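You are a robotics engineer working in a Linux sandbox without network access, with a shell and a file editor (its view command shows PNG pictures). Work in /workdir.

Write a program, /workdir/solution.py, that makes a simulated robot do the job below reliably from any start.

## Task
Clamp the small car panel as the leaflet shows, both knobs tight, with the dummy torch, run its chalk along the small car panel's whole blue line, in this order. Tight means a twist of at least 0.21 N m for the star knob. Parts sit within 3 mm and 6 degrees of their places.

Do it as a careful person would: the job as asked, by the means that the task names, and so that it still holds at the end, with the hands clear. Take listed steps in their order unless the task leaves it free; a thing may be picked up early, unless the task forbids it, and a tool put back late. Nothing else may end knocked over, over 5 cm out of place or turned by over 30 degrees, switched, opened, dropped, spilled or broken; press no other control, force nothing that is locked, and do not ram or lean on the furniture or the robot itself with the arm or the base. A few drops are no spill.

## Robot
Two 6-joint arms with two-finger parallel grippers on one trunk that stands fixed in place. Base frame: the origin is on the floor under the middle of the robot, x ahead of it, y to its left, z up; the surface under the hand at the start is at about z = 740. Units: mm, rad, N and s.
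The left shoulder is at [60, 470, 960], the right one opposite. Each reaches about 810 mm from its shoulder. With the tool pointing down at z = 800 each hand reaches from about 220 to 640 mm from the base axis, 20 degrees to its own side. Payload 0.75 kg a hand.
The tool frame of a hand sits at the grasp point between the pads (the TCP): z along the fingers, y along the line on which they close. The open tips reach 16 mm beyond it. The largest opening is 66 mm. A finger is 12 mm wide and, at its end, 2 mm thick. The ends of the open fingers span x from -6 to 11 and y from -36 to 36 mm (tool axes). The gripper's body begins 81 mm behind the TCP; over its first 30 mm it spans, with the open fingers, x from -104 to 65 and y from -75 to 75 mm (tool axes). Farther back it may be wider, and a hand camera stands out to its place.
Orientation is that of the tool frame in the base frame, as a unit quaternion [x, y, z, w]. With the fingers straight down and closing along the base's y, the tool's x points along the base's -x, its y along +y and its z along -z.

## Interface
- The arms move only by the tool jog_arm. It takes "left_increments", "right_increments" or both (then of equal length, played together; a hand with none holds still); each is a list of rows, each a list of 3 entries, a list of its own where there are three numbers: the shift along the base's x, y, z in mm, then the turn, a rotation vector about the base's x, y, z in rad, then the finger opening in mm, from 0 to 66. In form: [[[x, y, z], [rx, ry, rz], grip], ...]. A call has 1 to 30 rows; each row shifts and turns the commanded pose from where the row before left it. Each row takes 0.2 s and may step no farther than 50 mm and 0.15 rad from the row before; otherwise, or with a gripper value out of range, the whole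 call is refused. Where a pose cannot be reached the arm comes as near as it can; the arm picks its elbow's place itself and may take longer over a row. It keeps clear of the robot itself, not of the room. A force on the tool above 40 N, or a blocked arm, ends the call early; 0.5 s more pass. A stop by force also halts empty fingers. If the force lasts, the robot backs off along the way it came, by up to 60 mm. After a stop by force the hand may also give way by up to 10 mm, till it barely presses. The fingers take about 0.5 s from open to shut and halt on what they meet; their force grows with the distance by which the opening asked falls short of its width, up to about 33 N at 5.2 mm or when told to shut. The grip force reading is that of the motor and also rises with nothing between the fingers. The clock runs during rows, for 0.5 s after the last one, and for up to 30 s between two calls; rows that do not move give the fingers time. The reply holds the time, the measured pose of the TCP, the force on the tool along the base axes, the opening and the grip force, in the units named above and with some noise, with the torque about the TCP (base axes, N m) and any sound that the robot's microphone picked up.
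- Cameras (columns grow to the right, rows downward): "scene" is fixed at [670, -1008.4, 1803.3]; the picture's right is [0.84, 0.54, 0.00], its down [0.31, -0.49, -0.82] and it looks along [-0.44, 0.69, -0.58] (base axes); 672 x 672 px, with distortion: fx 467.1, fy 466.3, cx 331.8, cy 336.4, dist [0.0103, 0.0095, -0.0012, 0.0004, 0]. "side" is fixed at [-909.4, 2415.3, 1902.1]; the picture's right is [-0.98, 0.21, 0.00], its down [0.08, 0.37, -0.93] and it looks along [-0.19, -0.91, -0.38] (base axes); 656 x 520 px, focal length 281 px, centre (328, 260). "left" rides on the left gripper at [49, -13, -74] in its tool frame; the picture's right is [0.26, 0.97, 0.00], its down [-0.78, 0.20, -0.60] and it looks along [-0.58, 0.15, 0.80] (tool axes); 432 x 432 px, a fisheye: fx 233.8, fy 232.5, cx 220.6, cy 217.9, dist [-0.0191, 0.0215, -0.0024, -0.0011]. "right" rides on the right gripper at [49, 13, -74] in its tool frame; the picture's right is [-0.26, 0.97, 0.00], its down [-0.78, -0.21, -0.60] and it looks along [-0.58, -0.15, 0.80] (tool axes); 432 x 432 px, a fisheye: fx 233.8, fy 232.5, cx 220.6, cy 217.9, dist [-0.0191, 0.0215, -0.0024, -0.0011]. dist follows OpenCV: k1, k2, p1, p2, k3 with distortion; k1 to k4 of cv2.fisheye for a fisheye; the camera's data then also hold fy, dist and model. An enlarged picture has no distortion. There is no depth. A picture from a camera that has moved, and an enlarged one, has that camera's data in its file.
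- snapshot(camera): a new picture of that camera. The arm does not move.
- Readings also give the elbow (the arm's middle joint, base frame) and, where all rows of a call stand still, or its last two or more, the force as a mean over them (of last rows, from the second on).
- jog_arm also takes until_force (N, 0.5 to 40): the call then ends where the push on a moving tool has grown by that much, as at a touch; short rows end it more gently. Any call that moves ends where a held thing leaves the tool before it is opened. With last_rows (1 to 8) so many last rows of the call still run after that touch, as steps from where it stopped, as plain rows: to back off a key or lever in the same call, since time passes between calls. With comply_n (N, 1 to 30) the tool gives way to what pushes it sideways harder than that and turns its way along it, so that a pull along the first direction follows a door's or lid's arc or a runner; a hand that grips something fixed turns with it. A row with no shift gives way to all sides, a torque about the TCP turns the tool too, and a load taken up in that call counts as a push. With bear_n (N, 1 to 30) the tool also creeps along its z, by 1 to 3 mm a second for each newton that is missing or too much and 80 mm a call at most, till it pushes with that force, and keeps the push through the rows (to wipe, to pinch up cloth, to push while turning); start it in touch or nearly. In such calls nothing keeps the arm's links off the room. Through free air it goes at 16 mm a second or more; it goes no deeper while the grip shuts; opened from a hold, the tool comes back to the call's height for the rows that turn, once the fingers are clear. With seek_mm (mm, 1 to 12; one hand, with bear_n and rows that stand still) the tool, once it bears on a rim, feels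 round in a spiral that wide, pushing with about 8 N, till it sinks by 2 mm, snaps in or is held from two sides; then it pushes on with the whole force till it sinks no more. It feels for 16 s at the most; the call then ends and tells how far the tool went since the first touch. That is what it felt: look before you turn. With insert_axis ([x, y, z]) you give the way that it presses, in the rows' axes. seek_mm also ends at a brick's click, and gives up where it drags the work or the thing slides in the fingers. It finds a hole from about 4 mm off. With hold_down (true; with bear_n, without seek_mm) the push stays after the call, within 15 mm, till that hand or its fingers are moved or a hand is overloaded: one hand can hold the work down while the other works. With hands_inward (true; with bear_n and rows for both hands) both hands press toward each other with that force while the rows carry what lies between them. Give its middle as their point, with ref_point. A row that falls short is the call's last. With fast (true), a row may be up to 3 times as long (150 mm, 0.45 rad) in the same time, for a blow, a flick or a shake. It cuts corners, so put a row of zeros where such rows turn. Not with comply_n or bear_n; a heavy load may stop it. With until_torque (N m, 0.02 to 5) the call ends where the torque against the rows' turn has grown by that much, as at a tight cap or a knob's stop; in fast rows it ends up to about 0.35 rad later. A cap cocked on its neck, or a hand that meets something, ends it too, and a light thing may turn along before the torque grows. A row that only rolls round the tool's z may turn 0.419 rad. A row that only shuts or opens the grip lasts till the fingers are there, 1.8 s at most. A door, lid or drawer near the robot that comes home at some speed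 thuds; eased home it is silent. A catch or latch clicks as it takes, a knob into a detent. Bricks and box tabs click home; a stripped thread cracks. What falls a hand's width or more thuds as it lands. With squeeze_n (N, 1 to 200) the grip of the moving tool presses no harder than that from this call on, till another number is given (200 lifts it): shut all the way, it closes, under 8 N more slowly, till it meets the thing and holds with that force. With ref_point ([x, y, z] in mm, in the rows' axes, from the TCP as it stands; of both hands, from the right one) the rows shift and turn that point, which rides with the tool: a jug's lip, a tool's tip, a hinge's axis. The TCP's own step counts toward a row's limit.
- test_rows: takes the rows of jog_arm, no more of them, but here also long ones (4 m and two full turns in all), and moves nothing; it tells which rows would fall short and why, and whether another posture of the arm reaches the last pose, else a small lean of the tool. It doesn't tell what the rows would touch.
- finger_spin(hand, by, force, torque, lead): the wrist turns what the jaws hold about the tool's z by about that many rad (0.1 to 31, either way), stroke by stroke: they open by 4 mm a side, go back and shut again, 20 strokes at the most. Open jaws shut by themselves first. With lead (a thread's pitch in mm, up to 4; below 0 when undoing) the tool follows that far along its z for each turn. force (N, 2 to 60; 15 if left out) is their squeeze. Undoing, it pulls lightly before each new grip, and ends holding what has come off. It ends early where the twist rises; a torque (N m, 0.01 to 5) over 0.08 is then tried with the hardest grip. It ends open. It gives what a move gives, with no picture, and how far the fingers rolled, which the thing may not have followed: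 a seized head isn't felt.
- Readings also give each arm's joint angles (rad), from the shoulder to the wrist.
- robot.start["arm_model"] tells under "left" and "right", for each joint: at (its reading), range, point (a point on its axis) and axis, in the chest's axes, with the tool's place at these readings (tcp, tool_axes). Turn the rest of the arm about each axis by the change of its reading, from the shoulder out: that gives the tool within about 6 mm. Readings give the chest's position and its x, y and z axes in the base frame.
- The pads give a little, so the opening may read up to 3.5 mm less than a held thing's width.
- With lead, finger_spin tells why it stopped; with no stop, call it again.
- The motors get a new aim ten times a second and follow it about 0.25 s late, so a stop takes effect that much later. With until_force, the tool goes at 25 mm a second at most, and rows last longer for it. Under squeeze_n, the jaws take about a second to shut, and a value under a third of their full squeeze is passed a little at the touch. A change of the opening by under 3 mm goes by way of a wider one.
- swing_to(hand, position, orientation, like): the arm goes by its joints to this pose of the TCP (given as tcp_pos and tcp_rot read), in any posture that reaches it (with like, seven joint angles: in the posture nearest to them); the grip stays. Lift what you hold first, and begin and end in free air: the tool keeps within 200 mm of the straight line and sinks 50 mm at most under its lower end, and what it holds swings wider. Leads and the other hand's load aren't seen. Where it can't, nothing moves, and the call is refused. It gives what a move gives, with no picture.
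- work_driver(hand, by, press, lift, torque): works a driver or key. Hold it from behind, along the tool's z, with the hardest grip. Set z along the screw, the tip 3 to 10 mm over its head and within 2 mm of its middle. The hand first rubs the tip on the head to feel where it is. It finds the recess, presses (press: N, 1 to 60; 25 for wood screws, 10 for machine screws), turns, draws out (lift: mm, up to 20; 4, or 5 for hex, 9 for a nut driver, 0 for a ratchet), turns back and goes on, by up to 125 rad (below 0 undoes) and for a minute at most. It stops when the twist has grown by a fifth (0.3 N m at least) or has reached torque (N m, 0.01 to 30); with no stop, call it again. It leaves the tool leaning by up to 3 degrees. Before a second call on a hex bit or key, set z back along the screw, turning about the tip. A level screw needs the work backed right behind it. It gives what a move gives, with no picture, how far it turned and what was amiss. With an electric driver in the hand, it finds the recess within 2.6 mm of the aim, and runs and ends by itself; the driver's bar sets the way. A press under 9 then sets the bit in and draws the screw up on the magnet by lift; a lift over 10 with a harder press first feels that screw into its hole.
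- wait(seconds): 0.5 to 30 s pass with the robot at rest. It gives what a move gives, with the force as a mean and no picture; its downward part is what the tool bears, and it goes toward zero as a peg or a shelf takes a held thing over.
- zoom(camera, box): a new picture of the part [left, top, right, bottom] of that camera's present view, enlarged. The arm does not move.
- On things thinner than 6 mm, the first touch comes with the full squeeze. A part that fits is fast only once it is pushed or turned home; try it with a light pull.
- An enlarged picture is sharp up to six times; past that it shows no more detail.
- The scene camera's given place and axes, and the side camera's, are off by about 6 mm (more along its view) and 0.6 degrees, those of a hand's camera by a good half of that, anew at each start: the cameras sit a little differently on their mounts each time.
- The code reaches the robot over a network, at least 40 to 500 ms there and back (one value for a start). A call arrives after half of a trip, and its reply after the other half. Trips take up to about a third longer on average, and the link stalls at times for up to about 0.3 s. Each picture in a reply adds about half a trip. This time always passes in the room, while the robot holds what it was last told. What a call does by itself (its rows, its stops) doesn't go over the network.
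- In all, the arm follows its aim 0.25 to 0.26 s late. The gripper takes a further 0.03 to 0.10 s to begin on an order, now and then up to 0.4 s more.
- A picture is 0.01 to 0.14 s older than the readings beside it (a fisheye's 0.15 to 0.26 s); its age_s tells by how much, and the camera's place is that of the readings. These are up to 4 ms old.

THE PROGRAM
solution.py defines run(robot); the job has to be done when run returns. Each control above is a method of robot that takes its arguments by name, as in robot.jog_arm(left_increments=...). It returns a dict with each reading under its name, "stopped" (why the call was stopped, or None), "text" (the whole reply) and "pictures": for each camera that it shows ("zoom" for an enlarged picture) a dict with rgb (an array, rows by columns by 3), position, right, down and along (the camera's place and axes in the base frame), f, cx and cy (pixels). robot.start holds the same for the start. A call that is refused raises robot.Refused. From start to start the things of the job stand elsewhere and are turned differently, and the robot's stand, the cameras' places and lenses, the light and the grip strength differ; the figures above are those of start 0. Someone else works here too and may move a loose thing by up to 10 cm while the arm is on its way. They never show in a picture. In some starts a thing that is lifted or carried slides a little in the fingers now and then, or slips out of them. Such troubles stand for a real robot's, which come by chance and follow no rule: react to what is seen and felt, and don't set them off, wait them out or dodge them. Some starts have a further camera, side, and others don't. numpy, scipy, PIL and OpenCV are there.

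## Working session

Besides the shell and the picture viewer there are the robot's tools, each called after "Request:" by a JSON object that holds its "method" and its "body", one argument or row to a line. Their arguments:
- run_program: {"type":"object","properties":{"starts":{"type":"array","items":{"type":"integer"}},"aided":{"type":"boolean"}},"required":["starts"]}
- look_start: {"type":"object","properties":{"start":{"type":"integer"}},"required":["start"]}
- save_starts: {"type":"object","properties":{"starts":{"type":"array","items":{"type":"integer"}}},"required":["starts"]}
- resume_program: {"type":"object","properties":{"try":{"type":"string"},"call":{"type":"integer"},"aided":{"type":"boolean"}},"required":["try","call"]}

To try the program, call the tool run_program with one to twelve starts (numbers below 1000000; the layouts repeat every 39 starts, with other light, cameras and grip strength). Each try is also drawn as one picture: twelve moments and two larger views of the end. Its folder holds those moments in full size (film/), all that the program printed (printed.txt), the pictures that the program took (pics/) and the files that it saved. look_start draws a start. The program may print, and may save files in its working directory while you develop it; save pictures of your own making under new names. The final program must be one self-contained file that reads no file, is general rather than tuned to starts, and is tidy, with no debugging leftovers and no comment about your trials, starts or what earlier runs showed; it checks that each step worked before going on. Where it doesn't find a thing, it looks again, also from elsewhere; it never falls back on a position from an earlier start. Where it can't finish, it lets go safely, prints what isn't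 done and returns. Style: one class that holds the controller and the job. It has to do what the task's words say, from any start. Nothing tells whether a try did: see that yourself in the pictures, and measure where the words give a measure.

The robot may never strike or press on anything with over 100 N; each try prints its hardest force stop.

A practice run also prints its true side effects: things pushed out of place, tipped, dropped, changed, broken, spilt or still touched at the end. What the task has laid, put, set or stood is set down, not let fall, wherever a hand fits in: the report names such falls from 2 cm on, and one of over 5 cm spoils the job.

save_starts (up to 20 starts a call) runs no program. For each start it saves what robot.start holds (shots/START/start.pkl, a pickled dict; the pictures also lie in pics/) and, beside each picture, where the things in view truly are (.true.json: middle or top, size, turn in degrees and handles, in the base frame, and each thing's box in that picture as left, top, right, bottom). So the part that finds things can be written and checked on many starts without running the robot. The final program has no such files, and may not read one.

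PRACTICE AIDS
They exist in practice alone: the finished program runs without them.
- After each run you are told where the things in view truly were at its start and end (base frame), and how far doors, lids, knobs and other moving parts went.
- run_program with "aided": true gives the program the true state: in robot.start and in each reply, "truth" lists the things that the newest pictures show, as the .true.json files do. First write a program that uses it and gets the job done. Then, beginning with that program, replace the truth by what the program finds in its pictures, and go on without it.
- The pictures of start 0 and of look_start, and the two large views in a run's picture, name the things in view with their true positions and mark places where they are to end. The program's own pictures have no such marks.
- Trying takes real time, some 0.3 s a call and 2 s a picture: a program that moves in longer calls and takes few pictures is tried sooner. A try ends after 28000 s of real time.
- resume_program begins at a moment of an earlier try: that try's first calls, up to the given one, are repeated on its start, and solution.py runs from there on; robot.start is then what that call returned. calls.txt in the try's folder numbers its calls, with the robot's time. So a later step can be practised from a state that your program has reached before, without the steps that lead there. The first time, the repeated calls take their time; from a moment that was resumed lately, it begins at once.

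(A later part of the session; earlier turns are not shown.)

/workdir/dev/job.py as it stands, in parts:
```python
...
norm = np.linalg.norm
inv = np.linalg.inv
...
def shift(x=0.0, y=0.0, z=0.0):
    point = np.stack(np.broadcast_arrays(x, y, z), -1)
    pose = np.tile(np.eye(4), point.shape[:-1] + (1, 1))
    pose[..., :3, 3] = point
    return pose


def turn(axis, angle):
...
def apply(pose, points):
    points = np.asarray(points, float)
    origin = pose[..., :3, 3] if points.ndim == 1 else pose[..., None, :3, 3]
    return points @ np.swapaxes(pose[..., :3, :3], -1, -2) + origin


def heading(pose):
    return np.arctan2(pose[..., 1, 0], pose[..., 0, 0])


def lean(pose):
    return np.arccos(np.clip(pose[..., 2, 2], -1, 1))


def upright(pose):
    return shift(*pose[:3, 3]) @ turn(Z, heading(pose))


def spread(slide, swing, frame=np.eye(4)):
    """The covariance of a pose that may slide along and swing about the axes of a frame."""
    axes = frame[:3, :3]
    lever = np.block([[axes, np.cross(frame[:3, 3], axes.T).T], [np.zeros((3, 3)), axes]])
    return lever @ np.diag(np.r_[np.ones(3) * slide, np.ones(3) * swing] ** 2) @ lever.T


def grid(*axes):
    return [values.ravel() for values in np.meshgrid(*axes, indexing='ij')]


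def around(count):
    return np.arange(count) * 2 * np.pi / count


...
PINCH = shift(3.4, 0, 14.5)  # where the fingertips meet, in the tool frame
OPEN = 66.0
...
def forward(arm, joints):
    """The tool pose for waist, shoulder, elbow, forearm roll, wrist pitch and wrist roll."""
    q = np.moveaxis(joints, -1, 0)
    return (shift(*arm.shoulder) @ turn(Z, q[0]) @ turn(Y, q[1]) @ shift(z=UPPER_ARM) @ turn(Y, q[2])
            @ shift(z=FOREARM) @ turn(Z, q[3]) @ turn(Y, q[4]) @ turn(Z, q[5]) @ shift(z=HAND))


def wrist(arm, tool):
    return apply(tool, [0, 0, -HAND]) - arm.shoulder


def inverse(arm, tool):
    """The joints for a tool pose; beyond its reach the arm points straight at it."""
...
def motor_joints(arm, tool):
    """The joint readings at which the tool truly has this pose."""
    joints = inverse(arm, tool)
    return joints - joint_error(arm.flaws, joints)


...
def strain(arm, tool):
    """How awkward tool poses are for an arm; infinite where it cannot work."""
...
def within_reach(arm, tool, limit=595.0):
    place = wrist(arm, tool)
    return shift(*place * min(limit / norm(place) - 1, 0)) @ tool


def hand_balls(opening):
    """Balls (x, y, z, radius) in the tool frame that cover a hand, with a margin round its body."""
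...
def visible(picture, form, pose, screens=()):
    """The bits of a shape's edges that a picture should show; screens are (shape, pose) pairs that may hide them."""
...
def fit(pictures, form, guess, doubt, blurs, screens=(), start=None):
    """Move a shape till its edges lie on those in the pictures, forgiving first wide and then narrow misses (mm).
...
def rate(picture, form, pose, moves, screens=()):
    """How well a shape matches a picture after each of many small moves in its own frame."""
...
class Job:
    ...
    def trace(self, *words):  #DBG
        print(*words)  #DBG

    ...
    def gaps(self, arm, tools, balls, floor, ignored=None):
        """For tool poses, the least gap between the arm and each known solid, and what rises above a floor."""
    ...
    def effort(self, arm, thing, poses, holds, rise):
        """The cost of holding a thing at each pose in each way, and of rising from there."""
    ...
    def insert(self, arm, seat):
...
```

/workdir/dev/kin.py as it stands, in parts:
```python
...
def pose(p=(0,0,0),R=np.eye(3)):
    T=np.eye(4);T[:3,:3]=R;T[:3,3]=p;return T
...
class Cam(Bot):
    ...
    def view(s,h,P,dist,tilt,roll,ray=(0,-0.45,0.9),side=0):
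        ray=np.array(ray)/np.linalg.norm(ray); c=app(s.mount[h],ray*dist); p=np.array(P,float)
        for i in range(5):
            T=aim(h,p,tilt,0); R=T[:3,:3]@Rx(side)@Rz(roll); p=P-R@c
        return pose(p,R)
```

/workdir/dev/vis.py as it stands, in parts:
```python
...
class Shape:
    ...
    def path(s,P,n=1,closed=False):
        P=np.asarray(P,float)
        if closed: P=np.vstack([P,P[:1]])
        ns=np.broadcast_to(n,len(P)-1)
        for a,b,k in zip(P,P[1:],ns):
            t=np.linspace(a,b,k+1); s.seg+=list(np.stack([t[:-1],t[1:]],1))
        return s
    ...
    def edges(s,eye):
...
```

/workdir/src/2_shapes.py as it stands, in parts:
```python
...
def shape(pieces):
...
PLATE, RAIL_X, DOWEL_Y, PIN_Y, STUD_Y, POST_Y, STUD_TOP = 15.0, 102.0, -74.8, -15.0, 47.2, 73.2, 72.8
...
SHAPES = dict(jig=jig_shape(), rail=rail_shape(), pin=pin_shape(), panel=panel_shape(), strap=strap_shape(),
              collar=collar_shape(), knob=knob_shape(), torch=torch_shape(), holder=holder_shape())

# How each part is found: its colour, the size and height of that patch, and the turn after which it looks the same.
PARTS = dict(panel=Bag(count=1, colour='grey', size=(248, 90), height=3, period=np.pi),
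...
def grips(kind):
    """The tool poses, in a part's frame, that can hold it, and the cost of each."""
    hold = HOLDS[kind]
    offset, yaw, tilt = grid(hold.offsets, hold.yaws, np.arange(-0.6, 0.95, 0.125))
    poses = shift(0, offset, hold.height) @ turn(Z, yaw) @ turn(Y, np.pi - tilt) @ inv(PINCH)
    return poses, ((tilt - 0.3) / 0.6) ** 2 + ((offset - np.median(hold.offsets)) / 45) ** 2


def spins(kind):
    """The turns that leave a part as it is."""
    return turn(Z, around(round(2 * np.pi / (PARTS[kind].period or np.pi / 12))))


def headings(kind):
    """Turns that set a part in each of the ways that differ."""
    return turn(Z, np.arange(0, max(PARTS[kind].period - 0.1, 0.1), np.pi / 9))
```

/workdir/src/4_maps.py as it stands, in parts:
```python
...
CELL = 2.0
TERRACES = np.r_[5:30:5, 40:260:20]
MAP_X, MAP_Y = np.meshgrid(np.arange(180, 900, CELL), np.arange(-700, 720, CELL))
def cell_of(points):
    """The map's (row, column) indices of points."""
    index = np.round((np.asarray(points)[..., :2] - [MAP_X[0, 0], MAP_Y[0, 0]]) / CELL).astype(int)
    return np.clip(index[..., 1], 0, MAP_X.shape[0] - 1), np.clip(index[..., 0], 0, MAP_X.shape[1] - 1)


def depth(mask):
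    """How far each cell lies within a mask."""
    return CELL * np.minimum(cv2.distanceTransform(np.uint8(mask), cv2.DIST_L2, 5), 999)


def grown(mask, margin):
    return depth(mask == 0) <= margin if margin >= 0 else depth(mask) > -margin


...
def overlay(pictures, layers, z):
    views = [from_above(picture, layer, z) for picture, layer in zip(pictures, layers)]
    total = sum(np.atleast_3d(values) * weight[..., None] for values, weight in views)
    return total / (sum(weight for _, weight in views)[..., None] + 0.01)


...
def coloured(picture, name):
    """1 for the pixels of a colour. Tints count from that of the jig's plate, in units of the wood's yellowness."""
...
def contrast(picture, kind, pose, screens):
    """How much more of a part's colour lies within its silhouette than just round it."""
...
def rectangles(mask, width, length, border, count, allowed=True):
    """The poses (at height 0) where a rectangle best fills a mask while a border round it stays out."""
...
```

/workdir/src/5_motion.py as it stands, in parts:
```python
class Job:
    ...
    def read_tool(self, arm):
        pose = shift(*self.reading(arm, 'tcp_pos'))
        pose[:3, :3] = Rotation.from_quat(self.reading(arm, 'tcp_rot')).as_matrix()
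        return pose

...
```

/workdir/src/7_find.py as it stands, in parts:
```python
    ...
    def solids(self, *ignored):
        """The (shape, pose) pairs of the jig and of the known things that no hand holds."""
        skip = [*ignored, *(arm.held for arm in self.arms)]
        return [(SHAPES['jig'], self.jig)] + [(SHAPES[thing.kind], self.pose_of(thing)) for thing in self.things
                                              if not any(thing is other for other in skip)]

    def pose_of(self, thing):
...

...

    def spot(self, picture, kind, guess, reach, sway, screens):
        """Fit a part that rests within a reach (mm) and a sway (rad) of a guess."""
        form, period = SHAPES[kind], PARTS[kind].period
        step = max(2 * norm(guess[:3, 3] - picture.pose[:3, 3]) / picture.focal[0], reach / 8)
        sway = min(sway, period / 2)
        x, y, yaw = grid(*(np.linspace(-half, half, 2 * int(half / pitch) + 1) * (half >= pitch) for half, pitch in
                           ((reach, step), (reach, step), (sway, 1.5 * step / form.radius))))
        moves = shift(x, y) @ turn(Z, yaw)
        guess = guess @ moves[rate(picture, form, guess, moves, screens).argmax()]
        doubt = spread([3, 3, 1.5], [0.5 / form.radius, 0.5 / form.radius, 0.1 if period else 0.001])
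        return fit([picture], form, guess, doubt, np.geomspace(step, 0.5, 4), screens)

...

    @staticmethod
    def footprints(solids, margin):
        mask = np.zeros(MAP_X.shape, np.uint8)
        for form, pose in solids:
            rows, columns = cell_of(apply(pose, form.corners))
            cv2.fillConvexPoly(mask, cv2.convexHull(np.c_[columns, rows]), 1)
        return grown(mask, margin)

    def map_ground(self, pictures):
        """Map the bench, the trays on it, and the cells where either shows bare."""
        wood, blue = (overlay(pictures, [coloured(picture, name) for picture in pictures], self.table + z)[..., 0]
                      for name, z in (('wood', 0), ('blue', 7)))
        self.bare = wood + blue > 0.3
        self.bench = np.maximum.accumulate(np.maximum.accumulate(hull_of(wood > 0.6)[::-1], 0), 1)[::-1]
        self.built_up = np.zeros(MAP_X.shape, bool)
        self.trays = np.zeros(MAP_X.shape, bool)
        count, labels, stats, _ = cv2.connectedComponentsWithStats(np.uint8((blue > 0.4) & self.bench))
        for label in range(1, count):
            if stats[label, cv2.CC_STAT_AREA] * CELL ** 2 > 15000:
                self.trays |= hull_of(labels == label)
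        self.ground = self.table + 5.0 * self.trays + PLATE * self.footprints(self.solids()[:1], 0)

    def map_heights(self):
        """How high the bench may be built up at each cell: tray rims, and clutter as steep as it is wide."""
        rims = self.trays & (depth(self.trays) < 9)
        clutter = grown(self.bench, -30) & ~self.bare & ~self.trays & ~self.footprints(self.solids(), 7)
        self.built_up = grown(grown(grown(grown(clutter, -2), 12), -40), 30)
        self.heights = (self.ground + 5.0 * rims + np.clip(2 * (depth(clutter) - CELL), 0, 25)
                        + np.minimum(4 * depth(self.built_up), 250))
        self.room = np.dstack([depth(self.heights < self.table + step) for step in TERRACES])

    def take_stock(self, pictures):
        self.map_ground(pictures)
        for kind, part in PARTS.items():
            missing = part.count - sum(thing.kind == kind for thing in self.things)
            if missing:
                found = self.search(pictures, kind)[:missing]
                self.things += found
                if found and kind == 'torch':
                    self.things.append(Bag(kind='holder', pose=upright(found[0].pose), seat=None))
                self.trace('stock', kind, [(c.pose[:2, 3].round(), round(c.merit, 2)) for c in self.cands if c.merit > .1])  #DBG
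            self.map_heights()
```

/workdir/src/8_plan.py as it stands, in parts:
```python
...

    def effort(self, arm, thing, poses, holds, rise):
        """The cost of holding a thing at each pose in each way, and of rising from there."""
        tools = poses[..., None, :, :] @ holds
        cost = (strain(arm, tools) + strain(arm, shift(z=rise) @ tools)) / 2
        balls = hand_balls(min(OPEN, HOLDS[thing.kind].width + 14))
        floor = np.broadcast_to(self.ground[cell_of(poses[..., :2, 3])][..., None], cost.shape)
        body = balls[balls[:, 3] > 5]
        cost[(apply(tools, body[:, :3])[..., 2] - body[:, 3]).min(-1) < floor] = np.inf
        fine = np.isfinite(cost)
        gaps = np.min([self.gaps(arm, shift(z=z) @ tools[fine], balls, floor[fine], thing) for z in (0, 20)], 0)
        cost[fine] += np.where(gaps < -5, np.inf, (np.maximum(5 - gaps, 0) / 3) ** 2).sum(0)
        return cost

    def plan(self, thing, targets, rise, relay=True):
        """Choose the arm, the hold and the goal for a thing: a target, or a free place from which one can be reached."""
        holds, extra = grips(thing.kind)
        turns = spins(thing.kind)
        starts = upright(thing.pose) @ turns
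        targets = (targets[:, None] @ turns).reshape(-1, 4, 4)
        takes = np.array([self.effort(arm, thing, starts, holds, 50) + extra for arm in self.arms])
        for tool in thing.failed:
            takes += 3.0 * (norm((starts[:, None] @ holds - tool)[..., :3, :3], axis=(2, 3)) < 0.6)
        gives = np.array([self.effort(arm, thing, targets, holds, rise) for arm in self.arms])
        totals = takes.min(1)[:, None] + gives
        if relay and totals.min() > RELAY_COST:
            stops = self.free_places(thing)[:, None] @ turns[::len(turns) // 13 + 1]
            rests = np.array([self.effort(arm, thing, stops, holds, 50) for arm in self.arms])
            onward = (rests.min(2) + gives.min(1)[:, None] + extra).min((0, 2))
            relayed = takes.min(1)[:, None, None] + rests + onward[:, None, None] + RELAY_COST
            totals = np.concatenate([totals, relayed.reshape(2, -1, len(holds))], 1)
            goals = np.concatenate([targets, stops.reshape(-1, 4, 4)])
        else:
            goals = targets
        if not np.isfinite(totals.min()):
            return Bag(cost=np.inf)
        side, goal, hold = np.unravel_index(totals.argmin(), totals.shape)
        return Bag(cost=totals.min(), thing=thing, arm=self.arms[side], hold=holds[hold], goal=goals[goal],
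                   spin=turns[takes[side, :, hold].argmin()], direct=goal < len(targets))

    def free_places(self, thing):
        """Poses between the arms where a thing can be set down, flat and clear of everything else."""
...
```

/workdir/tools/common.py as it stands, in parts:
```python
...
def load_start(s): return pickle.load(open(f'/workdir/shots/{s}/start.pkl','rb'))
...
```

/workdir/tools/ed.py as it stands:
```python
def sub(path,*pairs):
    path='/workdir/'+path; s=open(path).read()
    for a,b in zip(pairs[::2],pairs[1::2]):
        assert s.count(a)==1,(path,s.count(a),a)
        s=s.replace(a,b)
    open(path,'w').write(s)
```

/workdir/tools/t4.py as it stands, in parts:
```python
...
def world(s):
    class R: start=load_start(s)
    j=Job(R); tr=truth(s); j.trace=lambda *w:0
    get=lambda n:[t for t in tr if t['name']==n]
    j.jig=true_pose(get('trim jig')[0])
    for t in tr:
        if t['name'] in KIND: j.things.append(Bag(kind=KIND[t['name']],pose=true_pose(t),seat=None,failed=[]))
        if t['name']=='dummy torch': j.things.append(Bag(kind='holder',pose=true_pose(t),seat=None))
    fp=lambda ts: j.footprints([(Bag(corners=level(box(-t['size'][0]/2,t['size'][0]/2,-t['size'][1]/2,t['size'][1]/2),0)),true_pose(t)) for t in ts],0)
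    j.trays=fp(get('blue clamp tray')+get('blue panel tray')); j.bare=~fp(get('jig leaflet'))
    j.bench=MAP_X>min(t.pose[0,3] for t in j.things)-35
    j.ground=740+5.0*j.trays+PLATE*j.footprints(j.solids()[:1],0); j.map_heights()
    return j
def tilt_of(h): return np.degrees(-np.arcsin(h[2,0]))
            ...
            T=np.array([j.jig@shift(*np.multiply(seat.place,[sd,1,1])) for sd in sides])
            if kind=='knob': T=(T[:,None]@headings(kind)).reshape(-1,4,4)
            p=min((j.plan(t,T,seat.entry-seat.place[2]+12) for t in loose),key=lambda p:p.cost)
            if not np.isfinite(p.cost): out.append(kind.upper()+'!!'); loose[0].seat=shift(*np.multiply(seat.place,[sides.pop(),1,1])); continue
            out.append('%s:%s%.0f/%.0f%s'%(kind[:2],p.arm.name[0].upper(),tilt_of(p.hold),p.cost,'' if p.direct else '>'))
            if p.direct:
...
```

```bash
cd /workdir && cat > tools/t5.py <<'E'
from t4 import *
def why(j,thing,poses,rise):
    holds,_=grips(thing.kind)
    for arm in j.arms:
        tools=(poses[:,None]@holds).reshape(-1,4,4)
        d=np.maximum(norm(wrist(arm,tools),axis=1),norm(wrist(arm,shift(z=rise)@tools),axis=1)); st=strain(arm,tools)+strain(arm,shift(z=rise)@tools)
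        e=j.effort(arm,thing,poses,holds,rise).ravel()
        i=st.argmin() if np.isfinite(st.min()) else d.argmin()
        if np.isfinite(e.min()): i=e.argmin()
        if d.min()>680: continue
        g=j.gaps(arm,tools[i:i+1],hand_balls(min(66,HOLDS[thing.kind].width+14)),740,thing)[:,0]
        print('    ',arm.name,'minreach %.0f nstrainok %d effort %.1f'%(d.min(),np.isfinite(st).sum(),e.min()),'q',inverse(arm,tools[i]),'tilt %.0f'%tilt_of(tools[i]),'gap %.0f #%d/%d'%(g.min(),g.argmin(),len(g)))
for s,kind in ((4,'knob'),(7,'knob'),(14,'knob'),(13,'strap'),(8,'rail'),(17,'rail'),(8,'panel'),(15,'panel'),(18,'panel')):
    j=world(s); seat=SEATS[kind]; print(s,kind,'jig',j.jig[:2,3],np.degrees(heading(j.jig)).round())
    for t in j.things:
        if t.kind==kind: print('  pick',t.pose[:3,3],np.degrees(heading(t.pose)).round()); why(j,t,t.pose@spins(kind),50); th=t
    if kind!='knob':
      for sd in [1,-1][:PARTS[kind].count]:
        T=j.jig@shift(*np.multiply(seat.place,[sd,1,1])); print('  seat',T[:3,3].round()); why(j,th,T@spins(kind),seat.entry-seat.place[2]+12)
E
python3 tools/t5.py
```

```text
4 knob jig [511.  52.] -91.0
  pick [ 520. -261.  745.] 161.0
     right minreach 355 nstrainok 66 effort 0.0 q [ 0.59  0.84  1.53 -0.71  0.59 -1.66] tilt -27 gap 12 #11/14
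  pick [673. -86. 740.] 116.0
     left minreach 680 nstrainok 0 effort inf q [-0.65  1.67  0.   -0.58  0.71  0.76] tilt 52 gap -4 #0/14
     right minreach 580 nstrainok 0 effort inf q [ 0.44  1.4   0.59  0.93  0.52 -1.21] tilt 52 gap -13 #11/14
7 knob jig [505.  45.] -90.0
  pick [665. -66. 740.] 128.0
     left minreach 650 nstrainok 0 effort inf q [-0.68  1.68  0.   -0.32  0.6   0.41] tilt 52 gap -5 #0/12
     right minreach 587 nstrainok 0 effort inf q [ 0.71  1.44  0.51 -0.9   0.58  1.19] tilt 52 gap -19 #0/12
14 knob jig [537.  34.] -86.0
  pick [ 660. -271.  740.] 122.0
     right minreach 480 nstrainok 19 effort inf q [ 0.38  1.11  0.99 -0.32  0.56  0.57] tilt 30 gap -27 #11/14
  pick [340. -79. 740.] 81.0
     left minreach 475 nstrainok 23 effort 0.0 q [-0.96  1.1   1.06 -0.71  0.65 -1.87] tilt -34 gap 15 #4/14
     right minreach 348 nstrainok 71 effort 0.0 q [ 0.99  1.05  1.03 -0.1   1.27 -0.38] tilt -13 gap 33 #0/14
13 strap jig [548.  51.] -92.0
  pick [ 441. -220.  745.] 165.0
     left minreach 674 nstrainok 0 effort inf q [-0.88  1.68  0.   -0.84  1.03  1.25] tilt 52 gap -4 #0/14
     right minreach 347 nstrainok 75 effort 0.0 q [0.48 0.78 1.65 0.52 0.53 1.89] tilt -20 gap 3 #13/14
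  pick [ 662. -181.  740.] -145.0
     right minreach 659 nstrainok 0 effort inf q [ 0.62  1.61  0.   -0.48  1.54 -1.54] tilt -27 gap -17 #0/14
  seat [590. -53. 777.]
     left minreach 625 nstrainok 0 effort inf q [-0.98  1.64  0.    0.82  1.05 -1.2 ] tilt 52 gap 19 #0/14
     right minreach 551 nstrainok 12 effort 0.0 q [ 0.88  1.22  0.86 -1.11  0.77  1.64] tilt 52 gap 19 #0/14
  seat [597. 151. 777.]
     left minreach 476 nstrainok 30 effort 0.0 q [-0.62  1.08  0.92  0.3   0.83 -0.75] tilt 23 gap 18 #0/14
8 rail jig [620.  81.] 88.0
  pick [490. 490. 745.] -87.0
     left minreach 249 nstrainok 24 effort 0.0 q [ 0.05  0.94  1.3  -0.    1.25 -0.  ] tilt -20 gap 21 #2/13
  pick [493. 415. 745.] -87.0
     left minreach 260 nstrainok 30 effort 0.0 q [-0.11  0.95  1.27 -0.06  1.27 -0.13] tilt -20 gap 20 #4/13
  seat [624. 183. 755.]
     left minreach 463 nstrainok 30 effort 0.0 q [-0.58  1.07  1.08  0.6   0.54  2.15] tilt -34 gap 7 #0/13
  seat [617. -21. 755.]
     left minreach 604 nstrainok 0 effort inf q [-0.94  1.59  0.16  0.86  0.94 -1.26] tilt 52 gap 6 #0/13
     right minreach 582 nstrainok 0 effort inf q [ 0.91  1.39  0.56 -1.    0.85  1.51] tilt 52 gap 6 #0/13
17 rail jig [511.  89.] -1.0
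  pick [429. 507. 745.] -96.0
     left minreach 200 nstrainok 30 effort 0.0 q [0.07 0.87 1.49 0.08 1.25 0.13] tilt -27 gap 7 #13/14
  pick [383. 235. 740.] 87.0
     left minreach 266 nstrainok 75 effort 0.0 q [-0.49  1.05  1.14 -0.2   1.39 -0.36] tilt -27 gap 5 #0/14
  seat [613.  86. 755.]
     left minreach 588 nstrainok 0 effort inf q [-0.32  1.43  0.48 -0.97  1.13  1.67] tilt 52 gap 6 #0/14
     right minreach 663 nstrainok 0 effort inf q [ 0.59  1.66  0.    0.84  1.05 -1.24] tilt 52 gap -2 #11/14
  seat [409.  90. 755.]
     left minreach 400 nstrainok 64 effort 0.0 q [-0.68  0.89  1.47 -0.92  0.6  -1.5 ] tilt -34 gap 7 #0/14
     right minreach 509 nstrainok 18 effort 0.0 q [ 0.87  1.13  0.97  0.71  0.63 -1.18] tilt 37 gap 7 #0/14
8 panel jig [620.  81.] 88.0
  pick [641. 427. 745.] -87.0
     left minreach 580 nstrainok 17 effort 0.4 q [ 0.06  1.26  0.61 -0.42  1.3   1.7 ] tilt 23 gap 16 #3/13
  seat [635.  80. 775.]
     left minreach 623 nstrainok 0 effort inf q [-0.37  1.61  0.   -0.88  1.28  1.39] tilt 52 gap 7 #0/13
15 panel jig [526. -58.] -95.0
  pick [586. 286. 745.] -90.0
     left minreach 529 nstrainok 20 effort 0.0 q [-0.24  1.09  0.93 -0.3   1.08  1.47] tilt 16 gap 19 #13/14
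  seat [511. -57. 775.]
     left minreach 590 nstrainok 0 effort inf q [-0.66  1.39  0.46 -0.94  0.95  1.44] tilt 52 gap 7 #0/14
     right minreach 503 nstrainok 11 effort 0.0 q [0.58 1.04 1.03 0.67 0.79 1.83] tilt -34 gap 21 #0/14
18 panel jig [524.  -9.] 19.0
  pick [584. 315. 745.] -85.0
     left minreach 512 nstrainok 22 effort 0.0 q [-0.24  1.06  0.96 -0.16  1.08  1.32] tilt 9 gap 15 #3/14
  seat [529. -23. 775.]
     left minreach 630 nstrainok 0 effort inf q [-1.05  1.61  0.    0.9   1.4  -1.49] tilt 52 gap 7 #0/14
     right minreach 503 nstrainok 8 effort 0.0 q [ 0.86  1.07  0.98 -0.58  0.59  0.93] tilt 37 gap 19 #0/14
```

```bash
cd /workdir && python3 - <<'E'
import sys; sys.path.insert(0,'tools')
from off import *
d=load_start(0); m=d['arm_model']['left']
print(m['at'],m['range'])
class R: start=d
j=Job(R); print(inverse(j.arms[0],j.read_tool(j.arms[0])))
E
grep -h -i "short\|range\|limit\|itself" runs/00[3-9]*/printed.txt runs/01[0-3]*/printed.txt runs/01[0-3]*/log.txt 2>/dev/null | cut -c1-260 | sort | uniq -c | sort -rn | head -12
```

```text
[1.07477, 0.42918, 0.0, 0.96883, 0.00122, 1.76627, 1.06954] [[-3.05433, 3.05433], [-1.81514, 1.22173], [0.0, 0.0], [0.03491, 3.10669], [-3.05433, 3.05433], [-1.8326, 2.19911], [-3.05433, 3.05433]]
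[-1.08  0.62  0.78  0.    1.76 -1.07]
      1 {'stopped': None, 'text': 'left hand would fall short: row 2 (row 2: the arm is stretched; short by 802.0 mm and 0.0 rad; no clear posture reaches the last pose from here)', 'left hand would fall short': 'row 2 (row 2: the arm is stretched; short by 802.0 mm a
```

```bash
cd /workdir && python3 - <<'E'
import sys; sys.path.insert(0,'tools')
from ed import sub
s=open('src/2_shapes.py').read()
s=s[:s.index("# How each part is found")].rstrip('\n')+'''


# ---------------------------------------------------------------- parts

def stance(size, height, period=2 * np.pi, rest=np.eye(4)):
    """A way for a part to rest: the size and height of its coloured patch, and the turn that leaves it the same."""
    return Bag(size=size, height=height, period=period, rest=rest)


def lying(height, middle):
    return shift(-middle, 0, height) @ turn(Y, np.pi / 2)


# The first stance of a part is the upright one; from each other one it can be put in the one before.
PARTS = dict(panel=Bag(count=1, colour='grey', stances=[stance((248, 90), 3, np.pi)]),
             torch=Bag(count=1, colour='amber', stances=[stance((36, 36), 116, 0)]),
             rail=Bag(count=2, colour='grey', stances=[stance((32, 178), 13)]),
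             strap=Bag(count=2, colour='yellow', stances=[stance((24, 80), 8)]),
             knob=Bag(count=2, colour='red', stances=[stance((32, 32), 17, np.pi / 3)]),
             pin=Bag(count=2, colour='gold', stances=[stance((16, 16), 17, 0), stance((36, 12), 5, rest=lying(5, 17))]),
             collar=Bag(count=2, colour='grey', stances=[stance((20, 20), 6, 0)]))

# How each part is held: the width between the fingertips, where they may meet, their headings, how far the hand may
# lean sideways, how many turns of the part hold alike, and its weight (N).
ACROSS = [np.pi / 2, -np.pi / 2]
HOLDS = dict(panel=Bag(width=56, points=[(x, 0, 26) for x in (0, -35, 35)], yaws=[0], side=0.2, spins=2, weight=1.5),
             torch=Bag(width=25, points=[(0, 0, 98)], yaws=[0], side=0, spins=24, weight=0.7),
             rail=Bag(width=30, points=[(0, y, 12) for y in (5, -25, 35)], yaws=ACROSS, side=0.3, spins=1, weight=2.7),
             strap=Bag(width=24, points=[(0, y, 7) for y in (3, -17, 23)], yaws=ACROSS, side=0.3, spins=1, weight=0.6),
             knob=Bag(width=32, points=[(0, 0, 16)], yaws=[0], side=0.3, spins=24, weight=0.2),
             pin=Bag(width=10, points=[(0, 0, 24)], yaws=[0], side=0.2, spins=24, weight=0.2),
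             collar=Bag(width=22, points=[(0, 0, 5)], yaws=[0], side=0.12, spins=24, weight=0.2))

# Where each part sits on the jig (on its +x side), the height where it first meets its guide, and that hole's y.
SEATS = dict(rail=Bag(place=(RAIL_X, -0.8, PLATE), entry=STUD_TOP, hole=48),
             pin=Bag(place=(RAIL_X, PIN_Y, PLATE), entry=35, hole=0),
             panel=Bag(place=(0, PIN_Y, 35), entry=51, hole=0),
             strap=Bag(place=(RAIL_X, 45.6, 37), entry=STUD_TOP, hole=1.6),
             collar=Bag(place=(RAIL_X, STUD_Y, 49), entry=STUD_TOP, hole=0),
             knob=Bag(place=(RAIL_X, STUD_Y, STUD_TOP - 1), entry=STUD_TOP, hole=0))
RELAY_COST = 2.5


def grips(kind, leaning):
    """The tool poses, in a part's frame, that can hold it, and the cost of each."""
    hold = HOLDS[kind]
    sides = np.unique(hold.side * leaning * np.linspace(-1, 1, 5))
    index, yaw, side, tilt = grid(range(len(hold.points)), hold.yaws, sides, around(52))
    poses = shift(*np.array(hold.points)[index].T) @ turn(Z, yaw) @ turn(X, side) @ turn(Y, np.pi - tilt) @ inv(PINCH)
    return poses, 0.4 * (index > 0) + (side / 0.12) ** 2


def spins(kind):
    return turn(Z, around(HOLDS[kind].spins))


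def gape(kind):
    """The opening with which the fingers go round a part."""
    return min(OPEN, HOLDS[kind].width + 12)


def settled(thing):
    """A loose thing's pose, put level unless it plainly leans."""
    rest = PARTS[thing.kind].stances[thing.stance].rest
    place = thing.pose @ inv(rest)
    return thing.pose if lean(place) > 0.06 else upright(place) @ rest


'''
open('src/2_shapes.py','w').write(s)

s=open('src/7_find.py').read()
a,b=s.index("    def spot("),s.index("    @staticmethod\n    def footprints")
s=s[:a]+'''    @staticmethod
    def spot(picture, thing, reach, sway, screens):
        """Fit a loose thing that rests within a reach (mm) and a sway (rad) of its pose."""
        form, way = SHAPES[thing.kind], PARTS[thing.kind].stances[thing.stance]
        guess = settled(thing)
        step = max(2 * norm(guess[:3, 3] - picture.pose[:3, 3]) / picture.focal[0], reach / 8)
        x, y, yaw = grid(*(np.linspace(-half, half, 2 * int(half / pitch) + 1) * (half >= pitch) for half, pitch in
                           ((reach, step), (reach, step), (min(sway, way.period / 2), 1.5 * step / form.radius))))
        moves = inv(way.rest) @ shift(x, y) @ turn(Z, yaw) @ way.rest
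        guess = guess @ moves[rate(picture, form, guess, moves, screens).argmax()]
        doubt = spread([3, 3, 1.5], [0.5 / form.radius, 0.5 / form.radius, 0.1 if way.period else 0.001], inv(way.rest))
        return fit([picture], form, guess, doubt, np.geomspace(max(step, 1.5), 0.35, 5), screens)

    def examine(self, pictures, kind, number, place):
        """Fit a part in a stance at a proposed place, in the pictures that show it best, and judge its merit."""
        form, way = SHAPES[kind], PARTS[kind].stances[number]
        middle = apply(place @ way.rest, form.middle)
        views = []
        for picture in pictures:
            screens = self.screens(picture, middle)
            ray = picture.pose[:3, 3] - middle
            size = visible(picture, form, place @ way.rest, screens).weight.sum()
            if size > 10:
                views.append((size * ray[2] / norm(ray) ** 2, picture, screens))
        views = sorted(views, key=lambda view: -view[0])[:3]
        best = Bag(merit=0)
        for yaw in (0, np.pi)[:1 + (way.period > np.pi)] if views else ():
            thing = Bag(kind=kind, stance=number, pose=place @ turn(Z, yaw) @ way.rest, seat=None, failed=[])
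            merits = []
            for _, picture, screens in views:
                sight = self.spot(picture, thing, *((7, 0) if merits else (14, 9 / form.radius)), screens)
                if not merits:
                    thing.pose = sight.pose
                share = contrast(picture, kind, sight.pose, screens) / (0.08 if kind == 'torch' else 0.5)
                merits.append(sight.score * np.clip(share, 0, 1))
            thing.merit = np.average(merits, weights=[view[0] for view in views])
            best = max(best, thing, key=lambda one: one.merit)
        return best

    def search(self, pictures, kind):
        """The parts of a kind that the pictures show and that are not known yet, the likeliest first."""
        layers = [coloured(picture, PARTS[kind].colour) for picture in pictures]
        allowed = self.bench & ~self.built_up & ~self.footprints(self.solids()[1:], 2)
        found = []
        for number, way in enumerate(PARTS[kind].stances):
            mask = overlay(pictures, layers, self.table + 3 + way.height)[..., 0]
            for place in rectangles(mask, *way.size, 10, 4 if max(way.size) > 50 else 8, allowed):
                place = shift(z=self.ground[cell_of(place[:2, 3])]) @ place
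                found.append(self.examine(pictures, kind, number, place))
        kept = []
        self.cands = found  #DBG
        self.trace('search', kind, *[(c.pose[:2, 3].round().tolist(), c.stance, round(float(c.merit), 2)) for c in found if c.merit > .4])  #DBG
        for thing in sorted(found, key=lambda thing: -thing.merit):
            if thing.merit > 0.5 and all(norm(self.middle(thing) - self.middle(other)) > 20 for other in kept):
                kept.append(thing)
        return kept

    def middle(self, thing):
        return apply(self.pose_of(thing), SHAPES[thing.kind].middle)

'''+s[b:]
s=s[:s.index("    def take_stock(")]+'''    def missing(self, kind):
        return PARTS[kind].count - sum(thing.kind == kind for thing in self.things)

    def take_stock(self, pictures):
        """Find the parts that are missing, as far as the pictures show them."""
        for kind in PARTS:
            if self.missing(kind):
                found = self.search(pictures, kind)[:self.missing(kind)]
                self.things += found
                if found and kind == 'torch' and not found[0].stance:
                    self.things = [thing for thing in self.things if thing.kind != 'holder']
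                    self.things.append(Bag(kind='holder', pose=upright(found[0].pose), seat=None))
                self.map_heights()

'''
open('src/7_find.py','w').write(s)

s=open('src/8_plan.py').read()
s=s[:s.index("    def effort(")]+'''    def effort(self, arm, thing, poses, holds, rise):
        """The cost of holding a thing at each pose in each way, and of rising from there."""
        tools = poses[..., None, :, :] @ holds
        floor = np.broadcast_to(self.ground[cell_of(poses[..., :2, 3])][..., None], tools.shape[:-2])
        balls = hand_balls(gape(thing.kind))
        cost = np.where(tools[..., Z, Z] < -0.5, (tools[..., Z, X] + 0.3) ** 2 + 4 * tools[..., Z, Y] ** 2, np.inf)
        fine = np.isfinite(cost)
        cost[fine] += (strain(arm, tools[fine]) + strain(arm, shift(z=rise) @ tools[fine])) / 2
        fine = np.isfinite(cost)
        lowest = (apply(tools[fine], balls[:, :3])[..., Z] - balls[:, 3]).min(-1) - floor[fine]
        gaps = np.min([self.gaps(arm, shift(z=z) @ tools[fine], balls, floor[fine], thing) for z in (0, 20)], 0)
        cost[fine] += np.where(gaps < -5, np.inf, (np.maximum(5 - gaps, 0) / 3) ** 2).sum(0)
        cost[fine] += np.where(lowest < -1.5, np.inf, 2 * np.maximum(1 - lowest, 0))
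        return cost

    def plan(self, thing, targets, rise, leaning):
        """Choose the arm, the hold and the goal for a thing: a target, or a free place from which one can be reached."""
        holds, extra = grips(thing.kind, leaning)
        turns = spins(thing.kind)
        starts = settled(thing) @ turns
        takes = np.array([self.effort(arm, thing, starts, holds, 30) + extra for arm in self.arms])
        for tool in thing.failed:
            takes += 3.0 * (norm((starts[:, None] @ holds - tool)[..., :3, :3], axis=(2, 3)) < 0.6)
        gives = np.array([self.effort(arm, thing, targets, holds, rise) for arm in self.arms])
        totals, goals = takes.min(1)[:, None] + gives, targets
        if totals.min() > takes.min() + gives.min() + RELAY_COST:
            stops = self.free_places(thing, thing.stance)
            rests = np.full((2, *stops.shape[:2], len(holds)), np.inf)
            for side, arm in enumerate(self.arms):
                some = np.union1d(np.argsort(takes[side].min(0))[:30], np.argsort(gives[side].min(0) + extra)[:30])
                rests[side][..., some] = self.effort(arm, thing, stops, holds[some], 30)
            onward = (rests.min(2) + gives.min(1)[:, None] + extra).min((0, 2))
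            relayed = takes.min(1)[:, None, None] + rests + onward[:, None, None] + RELAY_COST
            totals = np.concatenate([totals, relayed.reshape(2, -1, len(holds))], 1)
            goals = np.concatenate([targets, stops.reshape(-1, 4, 4)])
        side, goal, hold = np.unravel_index(totals.argmin(), totals.shape)
        spin = turns[takes[side, :, hold].argmin()]
        return Bag(cost=totals.min(), thing=thing, arm=self.arms[side], hold=spin @ holds[hold],
                   goal=goals[goal] @ inv(spin), direct=goal < len(targets))

    def free_places(self, thing, number):
        """Flat, clear places between the arms for a thing in a stance; for each, the poses that hold alike."""
        way = PARTS[thing.kind].stances[number]
        studs = [(Bag(corners=corners), self.jig) for corners in SHAPES['jig'].hulls[1:]]
        steps = cv2.morphologyEx(self.heights, cv2.MORPH_GRADIENT, np.ones((3, 3))) > 0
        space = depth(grown(self.bench, -25) & ~steps & ~self.built_up
                      & ~self.footprints(self.solids(thing)[1:] + studs, 4))
        turns = spins(thing.kind)[::12 if abs(way.rest[Z, Z]) < 0.9 else HOLDS[thing.kind].spins // 13 + 1]
        x, y, yaw = grid(np.arange(280, 600, 14), np.arange(-400, 400, 14), around(18)[:max(18 // len(turns), 1)])
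        places = shift(x, y, self.ground[cell_of(np.c_[x, y])]) @ turn(Z, yaw)
        half = np.abs(apply(way.rest, SHAPES[thing.kind].corners)).max(0)
        area = np.column_stack(grid(*(np.linspace(-side, side, int(side / 7) + 2) for side in half[:2]), [0]))
        margin = space[cell_of(apply(places, area))].min(1)
        order = [index for index in np.argsort(-margin) if margin[index] > 10]
        zones = np.c_[x // 70, y // 70, yaw][order]
        return places[order][np.unique(zones, axis=0, return_index=True)[1], None] @ way.rest @ turns

    def route(self, arm, goal):
        """Joint readings that lead to a pose, as low as may be, over whatever stands between."""
        if self.room is None:
            return [motor_joints(arm, goal)]
        start = self.tool(arm)
        balls = hand_balls(OPEN if arm.held is None else HOLDS[arm.held.kind].width)
        if arm.held is not None:
            form = SHAPES[arm.held.kind]
            points = np.vstack([form.edges[::10, 0], form.corners[::3]])
            balls = np.vstack([balls, np.c_[apply(arm.in_hand, points), np.zeros(len(points))]])
        options = []
        for inward, height in zip(*grid((0, 100, 200), np.arange(30, 330, 25))):
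            corners = [shift(z=max(self.table + height - pose[Z, 3], least)) @ pose
                       for pose, least in ((start, 0), (goal, 12))]
            corners = [within_reach(arm, pose, max(min(norm(wrist(arm, pose)), 598) - inward, 260)) for pose in corners]
            joints = inverse(arm, np.array([start, *corners, goal]))
            marks = np.concatenate([forward(arm, np.linspace(a, b, count))
                                    for a, b, count in zip(joints, joints[1:], (10, 50, 10))])
            gaps = self.gaps(arm, marks, balls, self.table - 5).min(0)
            travelled = np.r_[0, norm(np.diff(apply(marks, balls[:, :3]), axis=0), axis=2).max(1).cumsum()]
            wanted = np.minimum(gaps[0] - 2 + 0.2 * travelled, gaps[-1] - 2 + 0.2 * (travelled[-1] - travelled))
            lack = max((np.minimum(wanted, 25) - gaps).max(), 0)
            options.append((lack + 0.02 * (height + inward), [*corners, goal]))
            if lack == 0:
                break
        best = min(options, key=lambda option: option[0])
        self.trace('route', round(best[0], 1), len(options), *[p[:3, 3].round() for p in best[1]])  #DBG
        return [motor_joints(arm, pose) for pose in best[1]]

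'''
open('src/8_plan.py','w').write(s)
sub('src/4_maps.py',"np.r_[5:30:5, 40:260:20]","np.r_[0:30:5, 40:260:20]")
sub('tools/t4.py',"seat=None,failed=[]","seat=None,stance=0,failed=[]",
"            if kind=='knob': T=(T[:,None]@headings(kind)).reshape(-1,4,4)\n            p=min((j.plan(t,T,seat.entry-seat.place[2]+12) for t in loose),key=lambda p:p.cost)",
"""            T=(T[:,None]@spins(kind)).reshape(-1,4,4)
            for leaning in (0,1):
                p=min((j.plan(t,T,seat.entry-seat.place[2]+12,leaning) for t in loose),key=lambda p:p.cost)
                if p.cost<8: break""",
"tilt_of(p.hold),p.cost,''","tilt_of(p.hold),p.cost,('~%.2f'%p.hold[2,1] if abs(p.hold[2,1])>.01 else '')+(''","else '>'))","else '>')))")
E
sh build.sh; (python3 tools/t4.py 0 1 2 3 4 5 6 7 8 9 > tmp/o1 2>&1 & python3 tools/t4.py 10 11 12 13 14 15 16 17 18 19 > tmp/o2 2>&1; wait); cat tmp/o1 tmp/o2
```

```text
0 5s ra:L14/0 ra:L-14/3> ra:R21/0 pi:L0/1 pi:L21/4> pi:R0/1 pa:L35/0 st:R21/0 st:L28/0 co:R21/0 co:R21/3> co:L28/0 kn:R21/0 kn:R48/2
1 5s ra:L7/0 ra:L7/3> ra:L42/0 pi:L21/2 pi:L48/5 pa:L21/0 st:R42/1 st:L42/2 co:L21/0 co:R35/1 kn:R35/0 kn:R35/3> kn:L21/0
2 6s ra:L14/0 ra:L7/3> ra:R35/0 pi:L0/1 pi:R28/3 pa:L35/0 st:R42/0 st:R21/3> st:L28/0 co:R28/1 co:R21/3> co:L28/0 kn:L21/0 kn:R28/0
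3 7s ra:L14/0 ra:L0/4> ra:R28/0 pi:L0/1 pi:L35/4 pa:L35/0 st:R28/0 st:R7/3> st:L21/0 co:R28/0 co:R21/3> co:L21/0 kn:L21/0 kn:R28/0
4 6s ra:L14/0 ra:L7/3> ra:R28/0 pi:L0/1 pi:R14/2 pa:L21/0 st:R35/0 st:R7/3> st:L21/0 co:L21/0 co:R28/1 kn:R28/0 kn:R48/3> kn:L21/0
5 5s ra:L35/1 ra:L-28/5> ra:R28/0 pi:R0/1 pin? pa:L48/1 st:R21/0 st:R14/3> st:L42/1 co:R21/0 co:R14/4> co:L35/1 kn:R21/0 kn:R21/3> kn:L35/0
6 7s ra:L14/0 ra:L28/1 pi:L0/1 pi:L14/2 pa:L21/0 st:R35/0 st:R21/3> st:L21/0 co:L21/0 collar? kn:R28/0 kn:R21/3> kn:L21/0
7 4s ra:L7/0 ra:L7/3> ra:R28/0 pi:L0/1 pin? pa:L21/0 st:R-28/1 st:R7/3> st:L21/0 co:L21/0 co:R28/0 kn:R39/8~0.30 knob?
8 10s ra:L-21/1 ra:L14/4> ra:R55/2 pi:L21/2 pi:L21/7> pi:R48/5 pa:L41/5~0.20 st:R42/1 st:R21/3> st:L21/0 co:L21/0 co:R35/1 kn:R42/0 knob?
9 5s ra:L14/0 ra:L-21/4> ra:R42/0 pi:L0/1 pi:L35/3 pa:L35/0 st:R35/1 st:R42/4> st:L21/0 co:R28/1 co:R21/3> co:L21/0 kn:L21/0 kn:R28/0
10 5s ra:L7/0 ra:L14/3> ra:R28/0 pi:L0/1 pi:L21/2 pa:L21/0 st:R14/1 st:R0/3> st:L0/0 co:R21/0 co:L21/0 kn:R35/0 kn:R48/1
11 4s ra:L0/0 ra:L-28/2 pi:L0/1 pi:R28/3 pa:L28/0 st:L21/0 st:R-14/1 co:R28/0 co:R21/3> co:L21/0 kn:L21/0 kn:R21/0
12 4s ra:L14/0 ra:L-21/4> ra:R42/0 pi:L0/1 pi:L35/4 pa:L28/0 st:L21/0 st:R-28/2 co:R28/1 co:R21/3> co:L21/0 kn:R28/0 kn:R28/3> kn:L21/0
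13 3s ra:L14/0 ra:L7/3> ra:R35/0 pi:L0/1 pi:R28/3 pa:L35/0 st:R42/1 STRAP!! co:L28/0 co:R35/1 kn:R35/0 kn:R21/3> kn:L21/0
14 7s ra:L7/0 ra:L7/3> ra:R28/0 pi:L0/1 pi:R14/2 pa:L35/0 st:R35/0 st:R14/3> st:L28/0 co:R28/1 co:R35/4> co:L21/0 kn:L21/0 kn:R42/1
15 6s ra:L35/0 ra:L21/3> ra:R21/0 pi:R0/1 pi:L14/2 pa:L48/1 st:R14/0 st:R14/3> st:L42/0 co:R21/0 co:L35/1 kn:R21/0 kn:R21/3> kn:L35/0
16 4s ra:L14/0 ra:L7/3> ra:R21/0 pi:L0/1 pi:R0/1 pa:L35/0 st:R21/0 st:R14/3> st:L28/0 co:L28/0 co:R28/0 kn:R21/0 kn:L42/0
17 10s ra:L14/0 ra:L27/4~0.15 pi:L0/1 pi:L42/4 pa:L21/0 st:L14/0 st:R21/4> st:L42/2 co:R35/2 co:R28/3> co:L28/1 kn:L35/0 kn:R42/1
18 7s ra:L21/1 ra:L-35/3 pi:R0/1 pi:R48/5 PANEL!! st:R-14/1 st:R0/3> st:L42/0 co:R21/0 co:R21/4> co:L35/1 kn:R21/0 kn:R28/3> kn:L35/0
19 12s ra:L14/0 ra:L-21/4> ra:R35/0 pi:L0/1 pi:L28/3 pa:L21/0 st:R21/3> st:L21/0 st:R28/5> st:R28/0 co:L28/0 co:R28/0 kn:L21/0 kn:R28/0
```

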